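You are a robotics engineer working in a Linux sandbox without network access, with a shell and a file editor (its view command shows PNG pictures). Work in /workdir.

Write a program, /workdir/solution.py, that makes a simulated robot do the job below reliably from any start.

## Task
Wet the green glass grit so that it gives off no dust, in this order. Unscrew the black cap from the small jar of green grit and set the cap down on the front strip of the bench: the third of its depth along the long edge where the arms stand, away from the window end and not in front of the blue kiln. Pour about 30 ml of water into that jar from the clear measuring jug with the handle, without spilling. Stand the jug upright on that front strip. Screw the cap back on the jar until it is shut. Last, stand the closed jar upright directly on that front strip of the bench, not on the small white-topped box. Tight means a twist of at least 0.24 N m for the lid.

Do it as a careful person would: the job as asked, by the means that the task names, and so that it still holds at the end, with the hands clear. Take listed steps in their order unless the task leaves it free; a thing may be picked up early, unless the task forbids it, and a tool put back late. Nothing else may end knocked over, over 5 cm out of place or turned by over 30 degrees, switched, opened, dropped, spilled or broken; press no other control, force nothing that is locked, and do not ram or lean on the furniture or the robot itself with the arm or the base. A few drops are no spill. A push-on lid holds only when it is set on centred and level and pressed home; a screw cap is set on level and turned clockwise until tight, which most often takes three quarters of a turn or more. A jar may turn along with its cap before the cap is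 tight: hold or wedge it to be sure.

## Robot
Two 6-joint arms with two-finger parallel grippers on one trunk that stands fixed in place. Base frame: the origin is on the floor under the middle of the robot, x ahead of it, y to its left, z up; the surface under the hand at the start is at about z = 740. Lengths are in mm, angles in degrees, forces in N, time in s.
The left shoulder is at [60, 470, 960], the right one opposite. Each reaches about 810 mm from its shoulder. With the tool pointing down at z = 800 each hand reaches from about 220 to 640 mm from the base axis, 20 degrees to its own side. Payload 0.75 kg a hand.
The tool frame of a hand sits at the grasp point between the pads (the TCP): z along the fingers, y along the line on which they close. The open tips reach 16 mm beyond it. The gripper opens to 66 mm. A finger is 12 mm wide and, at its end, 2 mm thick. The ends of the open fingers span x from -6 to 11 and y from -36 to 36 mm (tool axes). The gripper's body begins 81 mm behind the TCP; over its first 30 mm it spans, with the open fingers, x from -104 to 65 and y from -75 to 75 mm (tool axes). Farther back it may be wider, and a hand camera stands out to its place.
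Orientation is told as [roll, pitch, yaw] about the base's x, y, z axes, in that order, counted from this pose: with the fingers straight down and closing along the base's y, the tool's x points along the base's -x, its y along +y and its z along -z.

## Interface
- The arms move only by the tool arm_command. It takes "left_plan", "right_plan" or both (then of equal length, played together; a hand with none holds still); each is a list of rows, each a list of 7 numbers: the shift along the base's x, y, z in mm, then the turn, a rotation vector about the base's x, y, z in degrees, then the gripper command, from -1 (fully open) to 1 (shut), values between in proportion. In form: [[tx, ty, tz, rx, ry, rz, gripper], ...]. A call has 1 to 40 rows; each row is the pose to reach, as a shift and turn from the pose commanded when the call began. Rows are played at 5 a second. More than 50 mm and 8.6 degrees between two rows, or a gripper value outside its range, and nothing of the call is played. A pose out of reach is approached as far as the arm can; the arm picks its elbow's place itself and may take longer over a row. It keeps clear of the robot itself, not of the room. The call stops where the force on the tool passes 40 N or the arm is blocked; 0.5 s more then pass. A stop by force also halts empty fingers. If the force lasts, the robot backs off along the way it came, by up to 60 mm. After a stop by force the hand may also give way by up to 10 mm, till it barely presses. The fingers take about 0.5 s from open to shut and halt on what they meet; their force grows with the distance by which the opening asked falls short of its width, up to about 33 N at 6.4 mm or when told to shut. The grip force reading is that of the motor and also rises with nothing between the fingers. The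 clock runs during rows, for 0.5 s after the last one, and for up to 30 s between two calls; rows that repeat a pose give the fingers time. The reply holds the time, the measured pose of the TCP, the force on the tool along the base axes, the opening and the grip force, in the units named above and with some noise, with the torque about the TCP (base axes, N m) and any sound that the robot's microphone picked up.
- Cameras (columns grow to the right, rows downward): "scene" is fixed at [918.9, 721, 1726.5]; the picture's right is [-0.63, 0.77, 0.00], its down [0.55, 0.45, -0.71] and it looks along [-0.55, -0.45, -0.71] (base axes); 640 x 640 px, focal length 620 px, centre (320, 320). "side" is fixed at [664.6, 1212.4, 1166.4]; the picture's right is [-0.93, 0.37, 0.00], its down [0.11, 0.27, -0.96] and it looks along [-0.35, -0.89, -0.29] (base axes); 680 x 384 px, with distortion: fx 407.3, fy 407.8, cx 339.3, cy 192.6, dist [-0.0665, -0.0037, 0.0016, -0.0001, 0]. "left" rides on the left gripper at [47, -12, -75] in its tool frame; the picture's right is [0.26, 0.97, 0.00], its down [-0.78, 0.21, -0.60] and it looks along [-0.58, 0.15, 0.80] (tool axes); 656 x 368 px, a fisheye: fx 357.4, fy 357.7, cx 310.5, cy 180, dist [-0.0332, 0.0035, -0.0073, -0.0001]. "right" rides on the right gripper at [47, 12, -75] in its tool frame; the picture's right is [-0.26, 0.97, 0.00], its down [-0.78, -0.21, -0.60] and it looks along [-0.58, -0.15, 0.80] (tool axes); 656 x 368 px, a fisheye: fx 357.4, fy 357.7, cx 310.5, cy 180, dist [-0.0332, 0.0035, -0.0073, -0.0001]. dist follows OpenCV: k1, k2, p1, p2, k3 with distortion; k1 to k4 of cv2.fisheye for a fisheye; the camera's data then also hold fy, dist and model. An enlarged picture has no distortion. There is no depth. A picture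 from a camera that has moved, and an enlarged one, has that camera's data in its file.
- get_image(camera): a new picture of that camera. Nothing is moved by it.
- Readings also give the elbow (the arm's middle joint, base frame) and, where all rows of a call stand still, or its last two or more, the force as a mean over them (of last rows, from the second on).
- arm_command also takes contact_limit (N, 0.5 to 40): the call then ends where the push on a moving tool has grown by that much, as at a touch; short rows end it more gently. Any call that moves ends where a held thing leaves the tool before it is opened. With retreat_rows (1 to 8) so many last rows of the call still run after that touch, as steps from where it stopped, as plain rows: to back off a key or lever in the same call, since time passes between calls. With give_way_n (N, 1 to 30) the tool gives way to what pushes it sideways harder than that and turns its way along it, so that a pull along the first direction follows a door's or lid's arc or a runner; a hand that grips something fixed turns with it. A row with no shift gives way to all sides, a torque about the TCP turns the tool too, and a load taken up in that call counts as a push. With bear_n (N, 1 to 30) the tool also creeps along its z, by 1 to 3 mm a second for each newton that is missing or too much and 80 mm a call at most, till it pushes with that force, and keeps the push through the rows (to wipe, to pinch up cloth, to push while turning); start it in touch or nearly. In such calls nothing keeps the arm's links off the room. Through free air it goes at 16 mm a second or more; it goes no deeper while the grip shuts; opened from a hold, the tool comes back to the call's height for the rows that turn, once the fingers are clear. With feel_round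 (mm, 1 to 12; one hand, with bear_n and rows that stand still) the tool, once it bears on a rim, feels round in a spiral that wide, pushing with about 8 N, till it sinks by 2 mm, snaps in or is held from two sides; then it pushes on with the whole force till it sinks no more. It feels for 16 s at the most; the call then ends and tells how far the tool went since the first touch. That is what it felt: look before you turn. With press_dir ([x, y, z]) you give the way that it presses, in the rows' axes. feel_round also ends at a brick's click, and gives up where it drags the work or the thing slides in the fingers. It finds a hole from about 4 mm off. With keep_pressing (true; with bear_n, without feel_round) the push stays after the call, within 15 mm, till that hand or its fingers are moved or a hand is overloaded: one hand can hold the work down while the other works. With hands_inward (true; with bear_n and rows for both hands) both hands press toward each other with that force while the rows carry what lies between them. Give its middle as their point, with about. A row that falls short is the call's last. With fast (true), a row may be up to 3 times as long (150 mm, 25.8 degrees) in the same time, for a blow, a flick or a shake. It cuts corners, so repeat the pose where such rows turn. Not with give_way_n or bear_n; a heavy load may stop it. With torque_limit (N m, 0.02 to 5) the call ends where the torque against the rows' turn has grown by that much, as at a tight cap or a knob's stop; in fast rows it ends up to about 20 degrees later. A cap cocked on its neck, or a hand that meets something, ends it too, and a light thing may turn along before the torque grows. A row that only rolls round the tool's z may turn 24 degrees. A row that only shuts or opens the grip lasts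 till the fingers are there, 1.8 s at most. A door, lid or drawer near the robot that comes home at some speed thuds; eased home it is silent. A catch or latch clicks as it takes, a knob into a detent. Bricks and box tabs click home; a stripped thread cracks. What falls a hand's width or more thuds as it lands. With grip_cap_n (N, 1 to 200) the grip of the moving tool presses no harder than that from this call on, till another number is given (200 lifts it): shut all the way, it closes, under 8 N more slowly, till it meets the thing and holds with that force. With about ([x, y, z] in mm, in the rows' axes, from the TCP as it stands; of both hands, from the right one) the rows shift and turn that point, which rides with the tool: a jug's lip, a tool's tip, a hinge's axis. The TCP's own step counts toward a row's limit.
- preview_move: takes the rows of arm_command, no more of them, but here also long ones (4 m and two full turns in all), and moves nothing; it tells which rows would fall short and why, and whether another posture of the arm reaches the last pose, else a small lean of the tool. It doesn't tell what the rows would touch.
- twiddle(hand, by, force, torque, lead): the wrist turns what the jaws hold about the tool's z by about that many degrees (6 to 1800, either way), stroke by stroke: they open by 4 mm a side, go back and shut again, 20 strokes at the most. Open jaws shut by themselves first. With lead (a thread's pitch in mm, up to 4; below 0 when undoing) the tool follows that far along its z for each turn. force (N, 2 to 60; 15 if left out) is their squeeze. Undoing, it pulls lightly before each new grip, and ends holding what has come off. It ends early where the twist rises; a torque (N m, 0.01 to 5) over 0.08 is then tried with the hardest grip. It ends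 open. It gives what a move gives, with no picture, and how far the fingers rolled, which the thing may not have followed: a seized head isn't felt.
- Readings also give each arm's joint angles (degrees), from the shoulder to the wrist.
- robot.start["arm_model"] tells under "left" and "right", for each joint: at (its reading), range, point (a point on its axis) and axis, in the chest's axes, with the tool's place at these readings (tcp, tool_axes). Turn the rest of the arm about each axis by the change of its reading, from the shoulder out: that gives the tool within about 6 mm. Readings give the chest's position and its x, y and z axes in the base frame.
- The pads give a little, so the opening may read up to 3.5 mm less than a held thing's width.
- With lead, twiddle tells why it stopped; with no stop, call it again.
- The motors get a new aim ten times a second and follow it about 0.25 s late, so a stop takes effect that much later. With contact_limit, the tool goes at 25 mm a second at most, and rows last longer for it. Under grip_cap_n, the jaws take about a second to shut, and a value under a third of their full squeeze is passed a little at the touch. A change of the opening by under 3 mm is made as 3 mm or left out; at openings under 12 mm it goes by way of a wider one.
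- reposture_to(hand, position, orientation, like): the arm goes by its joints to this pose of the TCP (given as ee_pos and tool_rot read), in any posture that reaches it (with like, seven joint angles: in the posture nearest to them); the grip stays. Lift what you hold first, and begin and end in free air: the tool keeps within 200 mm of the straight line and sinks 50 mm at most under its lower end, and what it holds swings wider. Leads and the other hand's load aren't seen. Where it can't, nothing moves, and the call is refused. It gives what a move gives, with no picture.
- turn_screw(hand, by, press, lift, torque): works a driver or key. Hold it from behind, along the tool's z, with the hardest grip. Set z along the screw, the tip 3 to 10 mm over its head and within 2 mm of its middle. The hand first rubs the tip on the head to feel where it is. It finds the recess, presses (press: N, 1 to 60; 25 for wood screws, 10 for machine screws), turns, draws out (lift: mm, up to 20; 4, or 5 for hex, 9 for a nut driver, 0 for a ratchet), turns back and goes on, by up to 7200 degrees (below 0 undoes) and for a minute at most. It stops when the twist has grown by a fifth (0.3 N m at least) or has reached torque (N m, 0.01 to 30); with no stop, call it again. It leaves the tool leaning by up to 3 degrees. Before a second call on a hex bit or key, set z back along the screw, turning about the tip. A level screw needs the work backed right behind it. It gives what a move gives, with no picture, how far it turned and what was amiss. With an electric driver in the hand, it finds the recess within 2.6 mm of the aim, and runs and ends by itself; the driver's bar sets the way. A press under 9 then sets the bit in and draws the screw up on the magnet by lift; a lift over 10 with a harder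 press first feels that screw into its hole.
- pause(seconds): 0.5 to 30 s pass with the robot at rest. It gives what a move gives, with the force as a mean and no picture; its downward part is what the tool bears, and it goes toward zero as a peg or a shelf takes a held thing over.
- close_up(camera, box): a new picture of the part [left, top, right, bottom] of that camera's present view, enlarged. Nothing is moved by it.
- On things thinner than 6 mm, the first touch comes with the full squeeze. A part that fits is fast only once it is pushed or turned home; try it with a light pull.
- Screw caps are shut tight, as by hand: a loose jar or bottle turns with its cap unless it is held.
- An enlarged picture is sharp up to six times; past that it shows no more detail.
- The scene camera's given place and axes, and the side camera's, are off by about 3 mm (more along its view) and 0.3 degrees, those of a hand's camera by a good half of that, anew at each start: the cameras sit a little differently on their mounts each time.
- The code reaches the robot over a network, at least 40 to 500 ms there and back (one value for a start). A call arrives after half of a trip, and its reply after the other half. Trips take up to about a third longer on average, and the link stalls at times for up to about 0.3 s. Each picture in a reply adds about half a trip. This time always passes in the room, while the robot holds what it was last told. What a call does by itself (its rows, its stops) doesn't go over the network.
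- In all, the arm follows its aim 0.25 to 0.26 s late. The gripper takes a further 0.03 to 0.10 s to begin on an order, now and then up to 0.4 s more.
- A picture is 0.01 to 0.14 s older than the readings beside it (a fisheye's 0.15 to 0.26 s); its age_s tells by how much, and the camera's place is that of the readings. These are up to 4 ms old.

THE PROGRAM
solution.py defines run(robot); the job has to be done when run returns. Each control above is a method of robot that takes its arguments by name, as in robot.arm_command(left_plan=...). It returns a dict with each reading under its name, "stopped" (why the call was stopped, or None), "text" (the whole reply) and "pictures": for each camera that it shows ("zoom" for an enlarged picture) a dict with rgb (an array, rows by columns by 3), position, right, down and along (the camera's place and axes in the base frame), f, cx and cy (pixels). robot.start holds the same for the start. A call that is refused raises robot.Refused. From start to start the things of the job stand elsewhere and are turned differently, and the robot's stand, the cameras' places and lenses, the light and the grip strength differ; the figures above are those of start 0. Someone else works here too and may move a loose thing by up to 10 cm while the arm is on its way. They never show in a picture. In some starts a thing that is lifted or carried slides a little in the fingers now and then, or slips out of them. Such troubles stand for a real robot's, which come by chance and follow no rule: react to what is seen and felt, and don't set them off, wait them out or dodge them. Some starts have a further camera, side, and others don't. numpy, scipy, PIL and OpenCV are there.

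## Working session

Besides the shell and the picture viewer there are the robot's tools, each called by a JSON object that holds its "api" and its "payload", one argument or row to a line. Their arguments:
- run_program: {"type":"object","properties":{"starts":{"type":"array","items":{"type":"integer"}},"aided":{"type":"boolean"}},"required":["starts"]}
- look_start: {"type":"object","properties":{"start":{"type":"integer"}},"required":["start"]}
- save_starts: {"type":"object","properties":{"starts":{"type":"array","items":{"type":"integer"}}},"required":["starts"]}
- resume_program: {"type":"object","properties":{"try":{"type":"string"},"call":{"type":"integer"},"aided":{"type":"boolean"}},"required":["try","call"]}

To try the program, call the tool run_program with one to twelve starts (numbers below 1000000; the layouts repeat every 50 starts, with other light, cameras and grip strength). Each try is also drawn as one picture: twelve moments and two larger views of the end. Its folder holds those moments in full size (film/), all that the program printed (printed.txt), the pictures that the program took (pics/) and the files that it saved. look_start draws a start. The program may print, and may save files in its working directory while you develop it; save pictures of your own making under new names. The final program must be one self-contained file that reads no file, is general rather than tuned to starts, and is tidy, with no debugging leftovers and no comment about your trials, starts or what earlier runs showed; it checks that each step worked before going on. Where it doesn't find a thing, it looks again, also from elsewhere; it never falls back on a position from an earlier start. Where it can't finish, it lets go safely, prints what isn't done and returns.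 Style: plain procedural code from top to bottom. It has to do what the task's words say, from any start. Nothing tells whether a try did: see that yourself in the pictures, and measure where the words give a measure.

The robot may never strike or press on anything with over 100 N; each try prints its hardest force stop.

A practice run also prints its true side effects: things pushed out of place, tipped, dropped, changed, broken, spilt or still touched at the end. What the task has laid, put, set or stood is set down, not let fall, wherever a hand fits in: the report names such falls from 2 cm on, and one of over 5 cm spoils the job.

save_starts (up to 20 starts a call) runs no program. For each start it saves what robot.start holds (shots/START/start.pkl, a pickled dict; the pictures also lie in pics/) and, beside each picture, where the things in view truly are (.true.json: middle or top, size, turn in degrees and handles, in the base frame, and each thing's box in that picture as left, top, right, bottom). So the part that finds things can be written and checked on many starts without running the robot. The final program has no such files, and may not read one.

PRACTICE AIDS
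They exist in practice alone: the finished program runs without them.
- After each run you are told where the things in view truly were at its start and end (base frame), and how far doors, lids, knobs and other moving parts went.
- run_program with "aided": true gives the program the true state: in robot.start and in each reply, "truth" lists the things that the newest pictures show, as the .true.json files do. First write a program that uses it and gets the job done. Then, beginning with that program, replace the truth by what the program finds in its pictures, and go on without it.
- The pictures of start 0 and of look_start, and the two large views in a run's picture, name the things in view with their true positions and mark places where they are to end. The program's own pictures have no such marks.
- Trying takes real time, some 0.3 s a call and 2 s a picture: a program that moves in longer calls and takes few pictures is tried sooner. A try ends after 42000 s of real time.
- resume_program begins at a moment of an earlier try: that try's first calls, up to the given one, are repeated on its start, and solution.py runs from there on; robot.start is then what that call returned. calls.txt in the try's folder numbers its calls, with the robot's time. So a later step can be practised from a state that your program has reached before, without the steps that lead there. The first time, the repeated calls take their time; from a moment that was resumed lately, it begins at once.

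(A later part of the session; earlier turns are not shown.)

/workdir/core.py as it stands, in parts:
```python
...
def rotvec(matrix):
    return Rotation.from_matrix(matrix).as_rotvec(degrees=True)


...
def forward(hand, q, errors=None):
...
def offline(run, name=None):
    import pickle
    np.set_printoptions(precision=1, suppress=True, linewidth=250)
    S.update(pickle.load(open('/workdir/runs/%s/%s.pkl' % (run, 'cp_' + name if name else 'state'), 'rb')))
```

{"api": "run_program", "payload": {
  "starts": [0,3]
}}

```text
start 0: the program ran to its end; ended at 72 s after 54 calls; force stops 0; side effects: none; picture: runs/015_start0/film.png
truly, at the start (base frame, mm): green frit jar middle [380.0, -100.0, 842.0], turned -90.0 degrees; lid middle [380.0, -100.0, 876.0], turned -90.0 degrees; bench front strip top [400.0, 200.0, 740.0], turned -90.0 degrees; measuring jug middle [354.0, 216.0, 812.0], turned -63.0 degrees; dark lens box middle [380.0, -100.0, 773.0], turned -90.0 degrees; ultraviolet lamp slider middle [555.0, 21.0, 769.0], slid to -0.0 (shut 0.0, open 8.0); ultraviolet hand lamp middle [555.0, 23.0, 754.0], turned -90.0 degrees
truly, at the end (base frame, mm): green frit jar middle [380.0, -100.0, 842.0], turned -90.0 degrees; lid middle [380.0, -100.0, 876.0], turned -90.0 degrees; bench front strip top [400.0, 200.0, 740.0], turned -90.0 degrees; measuring jug middle [354.0, 216.0, 812.0], turned -63.0 degrees; dark lens box middle [380.0, -100.0, 773.0], turned -90.0 degrees; scrap glass tin middle [600.0, -285.0, 770.0], turned -90.0 degrees; white rod end middle [624.0, -285.0, 747.0], turned -76.0 degrees; quench jar middle [625.0, -180.0, 790.0], turned -90.0 degrees; lid middle [635.0, -95.0, 810.0], turned -90.0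 degrees; coral frit jar middle [635.0, -95.0, 776.0], turned -90.0 degrees; lighter button middle [555.0, 287.0, 761.0], slid to -0.0 (shut 0.0, open 6.0); kiln rod flap middle [634.0, -550.0, 843.0], turned to -0.0 degrees (shut 0.0, open 120.0); spark lighter middle [555.0, 257.0, 750.0], turned -90.0 degrees; kiln door middle [660.0, -534.0, 918.0], turned to 0.0 degrees (shut 0.0, open 92.0); ultraviolet lamp slider middle [555.0, 21.0, 769.0], slid to -0.0 (shut 0.0, open 8.0); ultraviolet hand lamp middle [555.0, 23.0, 754.0], turned -90.0 degrees
truly, parts that move: ultraviolet lamp slider slides from 0 (shut) to 8 (open) mm: -0 at the start, -0 to -0 on the way, -0 at the end; tweezer arm turns from 0 (shut) to 5 (open) degrees: -0 at the start, -0 to -0 on the way, -0 at the end; lighter button slides from 0 (shut) to 6 (open) mm: -0 at the start, -0 to -0 on the way, -0 at the end; kiln rod flap turns from 0 (shut) to 120 (open) degrees: -0 at the start, -0 to -0 on the way, -0 at the end; kiln door turns from 0 (shut) to 92 (open) degrees: 0 at the start, 0 to 0 on the way, 0 at the end

start 3: the program ran to its end; ended at 67 s after 54 calls; force stops 0; side effects: none; picture: runs/015_start3/film.png
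truly, at the start (base frame, mm): green frit jar middle [430.0, -200.0, 842.0], turned -90.0 degrees; lid middle [430.0, -200.0, 876.0], turned -90.0 degrees; bench front strip top [450.0, 100.0, 740.0], turned -90.0 degrees; measuring jug middle [468.0, 162.0, 812.0], turned 1.0 degrees; dark lens box middle [430.0, -200.0, 773.0], turned -90.0 degrees; lid middle [685.0, -195.0, 810.0], turned -90.0 degrees; quench jar middle [675.0, -280.0, 790.0], turned -90.0 degrees; scrap glass tin middle [650.0, -385.0, 770.0], turned -90.0 degrees
truly, at the end (base frame, mm): green frit jar middle [430.0, -200.0, 842.0], turned -90.0 degrees; lid middle [430.0, -200.0, 876.0], turned -90.0 degrees; bench front strip top [450.0, 100.0, 740.0], turned -90.0 degrees; measuring jug middle [468.0, 162.0, 812.0], turned 1.0 degrees; dark lens box middle [430.0, -200.0, 773.0], turned -90.0 degrees; ultraviolet lamp slider middle [605.0, -79.0, 769.0], slid to -0.0 (shut 0.0, open 8.0); ultraviolet hand lamp middle [605.0, -77.0, 754.0], turned -90.0 degrees; lighter button middle [605.0, 187.0, 761.0], slid to -0.0 (shut 0.0, open 6.0); lid middle [700.0, -130.0, 810.0], turned -90.0 degrees; tweezer arm middle [662.0, 153.0, 748.0], turned to -0.0 degrees (shut 0.0, open 5.0); spark lighter middle [605.0, 157.0, 750.0], turned -90.0 degrees; scrap glass tin middle [650.0, -385.0, 770.0], turned -90.0 degrees; glass mashing tweezers middle [650.0, 175.0, 748.0], turned -90.0 degrees; quench jar middle [675.0, -280.0, 790.0], turned -90.0 degrees; cobalt frit jar middle [700.0, -130.0, 776.0], turned -90.0 degrees; frit dish middle [735.0, -45.0, 753.0], turned -90.0 degrees
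truly, parts that move: ultraviolet lamp slider slides from 0 (shut) to 8 (open) mm: -0 at the start, -0 to -0 on the way, -0 at the end; lighter button slides from 0 (shut) to 6 (open) mm: -0 at the start, -0 to -0 on the way, -0 at the end; tweezer arm turns from 0 (shut) to 5 (open) degrees: -0 at the start, -0 to -0 on the way, -0 at the end
```

```bash
cd /workdir && cat > t3.py <<'EOF'
from core import *
import pickle
import matplotlib
EOF
python3 t3.py 2>&1 | tail -1; cat > t3.py <<'EOF'
from core import *
import pickle
def jac(h,q):
    P,R=forward(h,q); J=[]
    for k in range(6):
        p,r=forward(h,q+np.eye(6)[k]*.01); J.append(np.r_[(p-P)/1000,np.radians(rotvec(r@R.T))]/np.radians(.01))
    return np.array(J)
for run in ('015_start0','015_start3'):
    offline(run); D=pickle.load(open(f'runs/{run}/fr.pkl','rb'))
    np.set_printoptions(precision=2)
    for h in ('left','right'):
        d=[x for x in D if x[0]==h]
        for part in (d[:26],d[26:]):
            off=np.array([x[1]-x[2] for x in part]); tau=np.array([jac(h,x[2])@np.r_[x[3],x[4]] for x in part])
            if run=='015_start0' and part is not None and h=='left' and len(part) and part[0] is d[0]:
                for o,t,x in zip(off,tau,part): print(x[2],o,t)
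            k=[np.polyfit(tau[:,j],off[:,j],1) for j in range(6)]
            print(run,h,'band',np.ptp(off,axis=0),'tau lo',tau.min(0),'hi',tau.max(0),'deg/Nm',np.array(k)[:,0],'res',np.array([np.std(off[:,j]-np.polyval(k[j],tau[:,j])) for j in range(6)]))
EOF
python3 t3.py
```

```text
ModuleNotFoundError: No module named 'matplotlib'
[ 48.   31.4  77.   56.5   1.7 -87.4] [ -2.7   5.    3.8  -5.7 -32.9 -22. ] [-0.88 -1.76 -1.29 -0.04 -0.73 -0.05]
[ 48.4  33.1  77.6  62.3   2.2 -91.7] [ -2.8   4.7   4.  -10.7 -32.6 -17.1] [-1.36 -0.67 -0.64 -0.06 -0.63 -0.06]
[ 48.4  35.   78.   69.7   3.  -97.3] [ -2.5   4.2   4.4 -17.3 -32.6 -10.9] [-1.1  -1.69 -1.15 -0.04 -0.72 -0.06]
[ 48.4  35.   78.2  69.3   2.9 -97.7] [ -2.65   3.5    3.8  -17.3  -32.9  -10.8 ] [-1.22  3.91  1.02  0.09  0.02  0.11]
[ 48.4  34.9  78.3  68.    2.5 -97.2] [ -2.8   2.9   3.3 -16.4 -32.9 -11.6] [0.13 3.73 1.64 0.04 0.52 0.07]
[ 48.4  34.4  78.2  65.7   2.1 -95.6] [ -2.95   2.7    3.   -14.5  -32.9  -13.5 ] [0.31 3.85 1.84 0.05 0.64 0.07]
[ 48.2  33.6  78.   60.9   2.1 -91.7] [ -2.9   2.8   2.8 -10.1 -33.3 -17.7] [0.91 3.25 1.79 0.04 0.8  0.05]
[ 48.   32.6  77.7  55.9   2.1 -87.4] [ -2.85   3.1    2.7   -5.5  -33.7  -22.3 ] [1.5  3.63 2.06 0.04 0.88 0.06]
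[ 47.7  31.7  77.4  51.9   2.  -84.4] [ -2.7   3.3   2.6  -1.9 -34.  -25.6] [1.18 3.5  2.13 0.03 1.04 0.04]
[ 47.7  31.1  77.2  49.2   1.1 -82.2] [ -2.85   3.2    2.4    0.4  -33.5  -28.1 ] [1.49 3.31 1.8  0.05 1.07 0.05]
[ 47.6  30.1  77.1  47.2   0.9 -81. ] [ -2.9   3.5   2.1   2.  -33.7 -29.6] [0.81 3.83 1.78 0.05 0.8  0.06]
[ 47.5  28.5  76.3  42.7   0.4 -77.8] [ -3.1   3.7   2.1   5.7 -34.  -33.4] [2.1  3.76 2.38 0.06 1.28 0.06]
[ 47.5  28.5  76.3  41.6   0.4 -76.1] [ -2.95   4.4    2.5    7.2  -33.6  -34.8 ] [1.37 1.18 0.96 0.08 0.33 0.08]
[ 47.5  28.5  76.2  39.    0.4 -72.9] [ -2.8   5.1   3.   10.2 -33.2 -37.7] [-1.15 -0.24 -0.4   0.05 -0.29  0.05]
[ 47.6  28.7  76.2  38.3   0.5 -71.5] [ -2.75   5.6    3.4   11.3  -32.9  -38.8 ] [-0.05 -2.48 -1.14  0.04 -0.59  0.03]
[ 47.8  29.6  76.4  40.4   1.  -72.9] [ -2.8   5.4   3.6   9.6 -33.  -37.1] [-1.51 -2.02 -1.34 -0.06 -0.6  -0.06]
[ 47.9  30.4  76.5  44.2   1.4 -75.6] [ -2.75   5.3    3.9    6.2  -33.   -34.1 ] [-1.41 -2.32 -1.31 -0.05 -0.89 -0.05]
[ 48.   31.2  77.   52.5   1.7 -83.1] [ -2.7   5.2   3.8  -1.7 -32.9 -26.3] [-1.47 -0.99 -0.86 -0.1  -0.8  -0.1 ]
[ 48.   32.1  77.4  57.2   2.3 -87.4] [ -2.55   5.     3.8   -6.   -33.1  -21.7 ] [-0.85 -0.85 -0.69 -0.06 -0.6  -0.06]
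[ 48.1  32.8  78.   61.5   2.3 -90.5] [ -2.5   5.    3.6  -9.9 -32.7 -18.3] [-1.14 -1.07 -0.86 -0.04 -0.48 -0.05]
[ 48.2  34.4  78.7  69.6   2.9 -97.5] [ -2.3   4.8   3.7 -17.2 -32.5 -10.7] [-0.83 -0.68 -0.64 -0.05 -0.56 -0.06]
[ 48.3  34.4  78.8  71.6   2.8 -99.7] [ -2.48   4.45   3.4  -19.4  -32.6   -8.65] [-0.62 -0.   -0.49 -0.05 -0.4  -0.05]
[ 48.3  34.4  78.9  71.4   2.8 -99.7] [ -2.55   4.1    3.1  -19.4  -32.8   -8.8 ] [-1.19  1.9   0.69 -0.02 -0.04  0.  ]
[ 48.3  34.4  78.9  70.9   2.8 -99.7] [ -2.63   3.75   2.9  -19.1  -33.    -8.95] [0.04 3.22 0.87 0.04 0.17 0.06]
[ 48.2  34.4  78.9  67.9   2.5 -96.9] [ -2.6   3.4   2.7 -16.3 -32.9 -11.9] [-1.08  4.9   1.55 -0.02  0.14  0.01]
[31.8 -2.9 94.9 -2.1 91.5 62. ] [-1.5 -0.7  5.9  2.9 -5.7 -1.4] [-0.31 -0.92 -2.91 -0.37 -1.73 -0.03]
015_start0 left band [ 1.6  6.3  3.8 30.7 28.3 37.4] tau lo [-1.51 -2.48 -2.91 -0.37 -1.73 -0.1 ] hi [2.1  4.9  2.38 0.09 1.28 0.11] deg/Nm [ -0.1   -0.26  -0.47  -5.81  -3.57 -18.95] res [ 0.27  1.11  0.42 10.25  4.57 10.59]
015_start0 left band [0.55 2.8  1.5  0.6  1.   0.7 ] tau lo [-0.5  -1.91 -2.77 -0.47 -1.38 -0.05] hi [0.53 2.72 3.41 0.48 1.56 0.04] deg/Nm [-0.16 -0.44 -0.14 -0.33 -0.27  0.55] res [0.14 0.43 0.28 0.14 0.2  0.18]
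015_start0 right band [0.85 2.6  3.   1.7  2.7  2.7 ] tau lo [-0.74 -2.42 -2.82 -0.45 -1.85 -0.1 ] hi [0.36 3.46 4.32 0.28 2.61 0.11] deg/Nm [-0.46 -0.4  -0.14 -0.31 -0.   -5.66] res [0.16 0.46 0.48 0.3  0.5  0.41]
015_start0 right band [0.55 2.4  1.5  0.7  1.   1.15] tau lo [-0.62 -2.17 -2.58 -0.31 -1.54 -0.12] hi [0.61 3.41 2.48 0.27 0.37 0.11] deg/Nm [-0.29 -0.39 -0.2  -0.35 -0.14 -2.07] res [0.12 0.26 0.3  0.17 0.26 0.27]
015_start3 left band [ 13.4  32.3  14.4 147.6  94.1 224.4] tau lo [-0.73 -3.78 -3.39 -0.42 -1.22 -0.09] hi [1.35 6.14 5.14 1.61 1.72 1.47] deg/Nm [ -2.28  -0.69   0.18 -36.05  -5.41 146.86] res [ 2.22  5.51  2.62 22.06 17.26 10.05]
015_start3 left band [  1.45   7.     3.2  142.8    8.8  135.4 ] tau lo [-2.95 -0.89 -2.01 -0.09 -1.82 -0.09] hi [3.7  3.78 4.97 1.45 0.71 1.28] deg/Nm [ -0.14  -0.85   0.25 -67.39  -0.94  73.58] res [ 0.44  1.76  0.79 43.36  2.79 42.69]
015_start3 right band [1.5 2.8 3.4 2.2 3.7 3.1] tau lo [-0.81 -2.35 -2.6  -0.47 -1.44 -0.09] hi [0.5  3.46 3.46 0.27 2.07 0.08] deg/Nm [-0.34 -0.44 -0.19  0.1   0.09 -5.52] res [0.23 0.34 0.53 0.39 0.63 0.51]
015_start3 right band [0.5 3.  1.4 1.6 1.  1.5] tau lo [-0.57 -2.21 -2.46 -0.34 -1.4  -0.13] hi [0.52 3.5  3.72 0.24 1.98 0.12] deg/Nm [-0.14 -0.39 -0.13 -0.25 -0.25 -2.22] res [0.12 0.48 0.24 0.41 0.15 0.35]
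```

```bash
cd /workdir && cat runs/015_start0/out.txt | cut -c1-250 | head; cat runs/015_start3/out.txt | cut -c1-250 | head -12; cat > t3.py <<'EOF'
from core import *
import pickle
for run in ('015_start0','015_start3'):
    D=pickle.load(open(f'runs/{run}/fr.pkl','rb'))
    np.set_printoptions(precision=2,suppress=True,linewidth=200)
    d=[x for x in D if x[0]=='right']
    print(run)
    for a,b in zip(d[:25],d[25:]): print(a[2],a[1]-a[2],'   |',b[2],b[1]-b[2])
EOF
python3 t3.py
```

```text
   >> arm_command ["left hand out of reach, approached as far as the arm can: row 26 (row 26: the arm can't take that pose from this posture; short by 10.0 mm and 3.0 degrees)"]
  1   5.8 l travel [ 512.3  -38.7 1050. ]  q [ 48.   29.9  76.   48.6   1.5 -80.7] F [2.9, 1.0, 2.9] [0.16, 0.17, -0.3] o 66.1
  2   8.1 r travel [ 369.4 -156.7 1000.7]  q [44.5 14.3 82.6  1.8 80.1 -0.4] F [1.2, 1.1, 7.3] [-0.33, 0.19, 0.01] o 66.1
 28  42.1 l travel [ 353.2  298.8 1058.3]  q [31.8 -2.8 93.7 -2.6 90.7 61.4] F [13.5, -7.7, 4.3] [-0.23, -0.26, -0.06] o 66.1
 29  45.6 r travel [ 402.  -303.4  906.2]  q [  24.1    6.6  112.7    4.4   53.5 -102.2] F [13.8, 7.1, -1.3] [-0.19, 0.34, 0.01] o 66.1
  1   7.4 l travel [ 592.4   48.9 1037.2]  q [  44.7   33.8   80.4   51.   -28.8 -111.1] F [5.6, -6.1, 3.8] [-0.03, 0.32, -0.24] o 66.0
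  2   9.6 r travel [ 367.1 -157.5  992.2]  q [44.7 14.5 83.9  1.6 79.2 -0.1] F [-11.0, -10.9, -3.2] [-0.37, 0.24, -0.03] o 66.0
   >> arm_command ['left hand out of reach, approached as far as the arm can: row 10 (row 10: joint 6 at its end (1 is at the shoulder); short by 4.0 mm and 3.0 degrees)']
 28  37.5 l travel [541.4  43.2 990.8]  q [  42.2   27.1   87.5   99.4   -2.1 -124.7] F [12.6, -11.2, -10.6] [-0.12, 0.01, -0.39] o 66.0
 29  40.9 r travel [ 402.4 -304.   906.7]  q [  24.     6.4  112.9    4.5   53.2 -102.6] F [14.3, 6.8, -1.3] [-0.22, 0.41, 0.05] o 66.0
   >> arm_command ['stopped in row 2 (left hand): the arm was blocked; the commanded pose is now the measured one']
015_start0
[44.5 15.7 83.7  2.4 80.1 -0.5] [ 0.8  0.7  0.1 -0.6 -0.3  1.1]    | [  24.1    6.4  113.7    5.1   53.6 -102.4] [ 1.2  0.   2.1 -2.3 -2.8  3. ]
[44.8 16.9 84.8  3.3 80.7  0.2] [ 0.8  0.9 -0.2 -0.7 -0.1  1. ]    | [  24.3    7.6  114.5    5.7   54.3 -101.5] [ 1.3  0.2  2.1 -2.1 -2.7  2.7]
[45.1 18.4 85.5  4.1 81.6  1. ] [ 0.8  0.8 -0.1 -0.7 -0.2  0.8]    | [  24.7    8.7  115.7    6.5   54.9 -101.1] [ 1.2  0.5  1.7 -2.1 -2.5  2.9]
[45.2 18.4 85.5  4.  81.6  1.1] [ 0.55  0.1  -0.5  -1.   -0.6   0.4 ]    | [  24.7    8.7  115.8    6.3   54.9 -101.1] [ 1.05 -0.2   1.2  -2.3  -2.9   2.6 ]
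[45.2 18.4 85.4  3.7 81.3  0.7] [ 0.4 -0.6 -0.8 -1.1 -0.7  0.5]    | [  24.6    8.7  115.6    5.9   54.9 -101.3] [ 1.  -0.9  1.  -2.3 -3.3  2.5]
[45.  18.4 85.1  3.4 80.8  0.6] [ 0.45 -1.3  -0.9  -1.2  -0.6   0.3 ]    | [  24.4    8.3  115.1    5.5   54.2 -101.5] [ 1.05 -1.2   1.1  -2.3  -3.    2.4 ]
[44.8 17.8 84.3  2.9 80.6 -0.1] [ 0.5 -1.4 -0.5 -1.1 -0.8  0.7]    | [  24.3    8.   114.4    5.    54.1 -101.9] [ 1.  -1.6  1.4 -2.2 -3.3  2.5]
[44.7 17.1 84.   2.4 80.  -0.1] [ 0.45 -1.4  -0.6  -1.   -0.6   0.4 ]    | [  24.1    7.2  114.3    4.7   53.7 -102.3] [ 1.05 -1.5   1.1  -2.3  -3.3   2.6 ]
[44.6 16.5 83.3  2.  79.8 -0.6] [ 0.4 -1.5 -0.3 -1.  -0.8  0.6]    | [  24.     6.8  113.5    4.4   53.4 -102.7] [ 1.  -1.8  1.5 -2.4 -3.4  2.7]
[44.5 15.9 82.7  1.8 79.6 -0.7] [ 0.35 -1.6  -0.1  -1.2  -1.    0.4 ]    | [  23.7    6.2  113.1    4.1   52.9 -102.9] [ 1.15 -1.9   1.5  -2.5  -3.3   2.6 ]
[44.3 15.3 82.   1.4 79.4 -1.2] [ 0.4 -1.7  0.2 -1.2 -1.2  0.6]    | [  23.6    5.4  112.4    3.9   52.5 -103.4] [ 1.1 -1.8  1.8 -2.7 -3.3  2.8]
[44.  13.6 81.5  0.7 78.1 -2. ] [ 0.4 -1.4 -0.1 -1.3 -0.7  0.8]    | [  23.2    3.9  111.6    3.1   51.9 -104.4] [ 1.2 -1.7  1.8 -2.7 -3.5  3.2]
[44.  13.6 81.5  0.9 78.1 -1.8] [ 0.55 -0.7   0.3  -1.1  -0.3   0.9 ]    | [  23.2    3.8  111.6    3.3   51.9 -104.2] [ 1.35 -0.9   2.2  -2.5  -3.1   3.3 ]
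[44.  13.6 81.8  1.2 78.5 -1.8] [ 0.7  0.   0.4 -1.  -0.3  1.2]    | [  23.3    3.8  111.9    3.5   52.2 -103.8] [ 1.4 -0.2  2.3 -2.3 -3.   3.2]
[44.1 13.8 82.   1.6 79.1 -1. ] [ 0.75  0.5   0.6  -1.   -0.5   0.7 ]    | [  23.4    4.1  112.1    4.    52.8 -103.4] [ 1.45  0.2   2.5  -2.4  -3.2   3.1 ]
[44.2 14.5 82.4  2.  79.6 -1. ] [ 0.8  0.5  0.6 -1.  -0.6  1. ]    | [  23.5    4.6  112.9    4.5   52.9 -103.1] [ 1.5  0.4  2.1 -2.5 -2.9  3.1]
[44.3 15.  83.2  2.4 79.8 -0.9] [ 0.85  0.7   0.2  -1.   -0.4   1.2 ]    | [  23.8    5.5  113.     4.7   53.5 -102.6] [ 1.35  0.2   2.4  -2.3  -3.1   2.9 ]
[44.4 15.7 83.9  2.9 80.4 -0.5] [ 0.9  0.7 -0.1 -1.1 -0.6  1.1]    | [  23.9    6.3  113.4    5.1   54.1 -102.2] [ 1.4  0.1  2.4 -2.3 -3.3  2.8]
[44.7 16.3 84.2  2.9 80.5 -0.2] [ 0.75  0.8  -0.   -0.7  -0.3   1.1 ]    | [  24.2    6.7  114.3    5.2   54.1 -101.6] [ 1.25  0.4   1.9  -2.   -2.9   2.5 ]
[44.8 17.  84.4  3.4 81.   0.4] [ 0.8  0.8  0.2 -0.8 -0.4  0.8]    | [  24.4    7.4  115.     5.8   54.1 -101.4] [ 1.2  0.4  1.6 -2.2 -2.5  2.6]
[45.2 18.3 85.5  4.1 81.6  1.1] [ 0.7  0.9 -0.1 -0.7 -0.2  0.7]    | [  24.7    8.8  115.5    6.5   55.  -100.8] [ 1.2  0.4  1.9 -2.1 -2.6  2.6]
[45.2 18.3 85.5  4.1 81.8  1.2] [ 0.62  0.55 -0.3  -0.9  -0.6   0.45]    | [  24.8    8.9  115.5    6.5   55.2 -100.8] [ 1.03 -0.05  1.7  -2.3  -3.    2.45]
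[45.2 18.4 85.3  4.  81.8  1.2] [ 0.55  0.1  -0.3  -1.   -0.8   0.3 ]    | [  24.8    8.9  115.6    6.4   55.  -100.8] [ 0.95 -0.4   1.4  -2.4  -3.    2.3 ]
[45.2 18.4 85.2  3.8 81.7  0.8] [ 0.47 -0.25 -0.4  -1.   -0.9   0.55]    | [  24.7    8.9  115.5    5.8   54.7 -100.8] [ 0.98 -0.75  1.3  -2.   -2.9   2.15]
[45.2 18.4 84.9  3.5 81.4  0.8] [ 0.4 -0.6 -0.3 -0.9 -0.8  0.4]    | [  24.6    8.8  115.5    5.8   54.6 -101. ] [ 1.  -1.   1.1 -2.2 -3.   2.2]
015_start3
[45.1 15.8 84.2  2.4 79.2  0.5] [ 0.2  0.6 -0.4 -0.6  0.6  0.1]    | [  23.9    6.4  113.7    5.2   53.6 -102.5] [ 1.4  0.   2.1 -2.4 -2.8  3.1]
[45.3 16.9 85.3  3.  79.7  0.6] [ 0.3  0.9 -0.7 -0.4  0.9  0.6]    | [  24.1    6.5  114.2    5.2   53.9 -102. ] [ 1.5  1.3  2.4 -1.6 -2.3  3.2]
[45.5 18.3 85.8  3.9 80.7  1.2] [ 0.4  0.9 -0.4 -0.5  0.7  0.6]    | [  24.1    7.   114.6    5.6   54.1 -101.5] [ 1.8  2.2  2.8 -1.2 -1.7  3.3]
[45.5 18.3 85.8  3.5 80.8  1.2] [ 0.25  0.2  -0.8  -0.5   0.2   0.3 ]    | [  24.1    7.   114.6    5.5   54.3 -101.8] [ 1.65  1.5   2.4  -1.5  -2.3   3.3 ]
[45.5 18.3 85.6  3.3 80.6  1.2] [ 0.1 -0.5 -1.  -0.7 -0.  -0. ]    | [  24.1    7.   114.3    5.3   54.  -102.2] [ 1.5  0.8  2.3 -1.7 -2.4  3.4]
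[45.2 18.2 85.2  3.  80.3  0.6] [ 0.25 -1.1  -1.   -0.8  -0.1   0.3 ]    | [  23.7    6.8  114.1    5.    53.3 -102.9] [ 1.75  0.3   2.1  -1.8  -2.1   3.8 ]
[45.2 17.8 84.7  2.3 80.   0.6] [ 0.1 -1.4 -0.9 -0.5 -0.2 -0. ]    | [  23.5    6.1  113.6    4.6   52.8 -103.3] [ 1.8  0.3  2.2 -1.8 -2.   3.9]
[45.1 17.1 84.7  2.1 79.2  0.1] [ 0.05 -1.4  -1.3  -0.7   0.2   0.2 ]    | [  23.3    5.6  113.1    4.3   52.4 -103.7] [ 1.85  0.1   2.3  -1.9  -2.    4.  ]
[45.1 16.7 83.7  1.5 79.1  0. ] [-0.1 -1.7 -0.7 -0.5 -0.1 -0. ]    | [  23.3    5.1  112.5    4.    52.  -103.8] [ 1.7 -0.1  2.5 -2.  -2.   3.8]
[44.7 15.9 83.4  1.4 78.6 -0.4] [ 0.15 -1.6  -0.8  -0.8  -0.    0.1 ]    | [  23.2    4.7  112.1    3.8   51.8 -104.1] [ 1.65 -0.4   2.5  -2.2  -2.2   3.8 ]
[44.6 15.2 83.   0.8 78.4 -0.9] [ 0.1 -1.6 -0.8 -0.6 -0.2  0.3]    | [  23.2    4.2  111.5    3.5   51.3 -104.5] [ 1.5 -0.6  2.7 -2.3 -2.1  3.9]
[44.2 13.9 81.9  0.  77.7 -1.3] [ 0.2 -1.7 -0.5 -0.6 -0.3  0.1]    | [  22.9    2.8  110.7    3.2   50.4 -105.3] [ 1.5 -0.6  2.7 -2.8 -2.   4.1]
[44.2 13.8 81.8  0.2 77.8 -1.3] [ 0.35 -0.9  -0.   -0.4  -0.    0.4 ]    | [  22.8    2.8  110.7    3.5   50.4 -105.6] [ 1.75  0.1   3.1  -2.7  -1.6   4.7 ]
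[44.5 13.8 81.8  0.5 78.5 -1. ] [ 0.2 -0.2  0.4 -0.3 -0.3  0.4]    | [  22.9    2.8  110.7    3.7   51.  -105.1] [ 1.8  0.8  3.5 -2.5 -1.8  4.5]
[44.7 13.9 82.4  0.9 78.7 -0.5] [ 0.15  0.4   0.2  -0.3  -0.1   0.2 ]    | [  23.1    2.8  111.6    3.8   51.  -104.5] [ 1.75  1.5   3.   -2.2  -1.4   4.2 ]
[44.7 14.5 82.9  1.5 79.2 -0.6] [ 0.3  0.5  0.1 -0.5 -0.2  0.6]    | [  23.3    3.3  111.7    4.1   51.7 -104. ] [ 1.7  1.7  3.3 -2.1 -1.7  4. ]
[44.9 14.8 83.7  1.8 79.2  0. ] [ 0.25  0.9  -0.3  -0.4   0.2   0.3 ]    | [  23.5    3.8  112.1    4.    52.  -103.2] [ 1.65  1.9   3.3  -1.6  -1.6   3.5 ]
[45.  15.4 84.2  2.3 79.4  0.1] [ 0.3  1.  -0.4 -0.5  0.4  0.5]    | [  23.5    4.3  112.8    4.6   52.4 -103.3] [ 1.8  2.1  3.  -1.8 -1.6  3.9]
[45.4 16.1 84.6  2.4 79.9  0.9] [ 0.05  1.   -0.4  -0.2   0.3  -0.  ]    | [  23.8    5.1  113.1    4.7   52.9 -102.4] [ 1.65  2.    3.1  -1.5  -1.7   3.3 ]
[45.4 16.9 84.7  3.1 80.4  0.9] [ 0.2  0.9 -0.1 -0.5  0.2  0.3]    | [  23.8    5.5  113.7    5.1   53.4 -102.2] [ 1.8  2.3  2.9 -1.5 -1.8  3.4]
[45.5 18.1 85.7  3.9 81.   1.3] [ 0.4  1.1 -0.3 -0.5  0.4  0.5]    | [  23.9    6.8  114.5    5.8   54.  -102. ] [ 2.   2.4  2.9 -1.4 -1.6  3.8]
[45.5 18.2 85.8  3.8 81.2  1.3] [ 0.32  0.65 -0.6  -0.6  -0.    0.35]    | [  24.     6.8  114.6    5.8   54.2 -101.8] [ 1.83  2.05  2.6  -1.6  -2.    3.45]
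[45.5 18.2 85.7  3.6 80.9  1.3] [ 0.25  0.3  -0.7  -0.6   0.1   0.2 ]    | [  24.     6.8  114.5    5.6   54.1 -101.8] [ 1.75  1.7   2.5  -1.6  -2.1   3.3 ]
[45.4 18.2 85.5  3.4 81.   1. ] [ 0.27 -0.05 -0.7  -0.6  -0.2   0.35]    | [  24.     6.8  114.5    5.4   54.1 -102.3] [ 1.68  1.35  2.3  -1.6  -2.3   3.65]
[45.4 18.2 85.4  3.2 80.9  1. ] [ 0.2 -0.4 -0.8 -0.6 -0.3  0.2]    | [  24.     6.8  114.3    5.2   53.9 -102.3] [ 1.6  1.   2.3 -1.6 -2.3  3.5]
```

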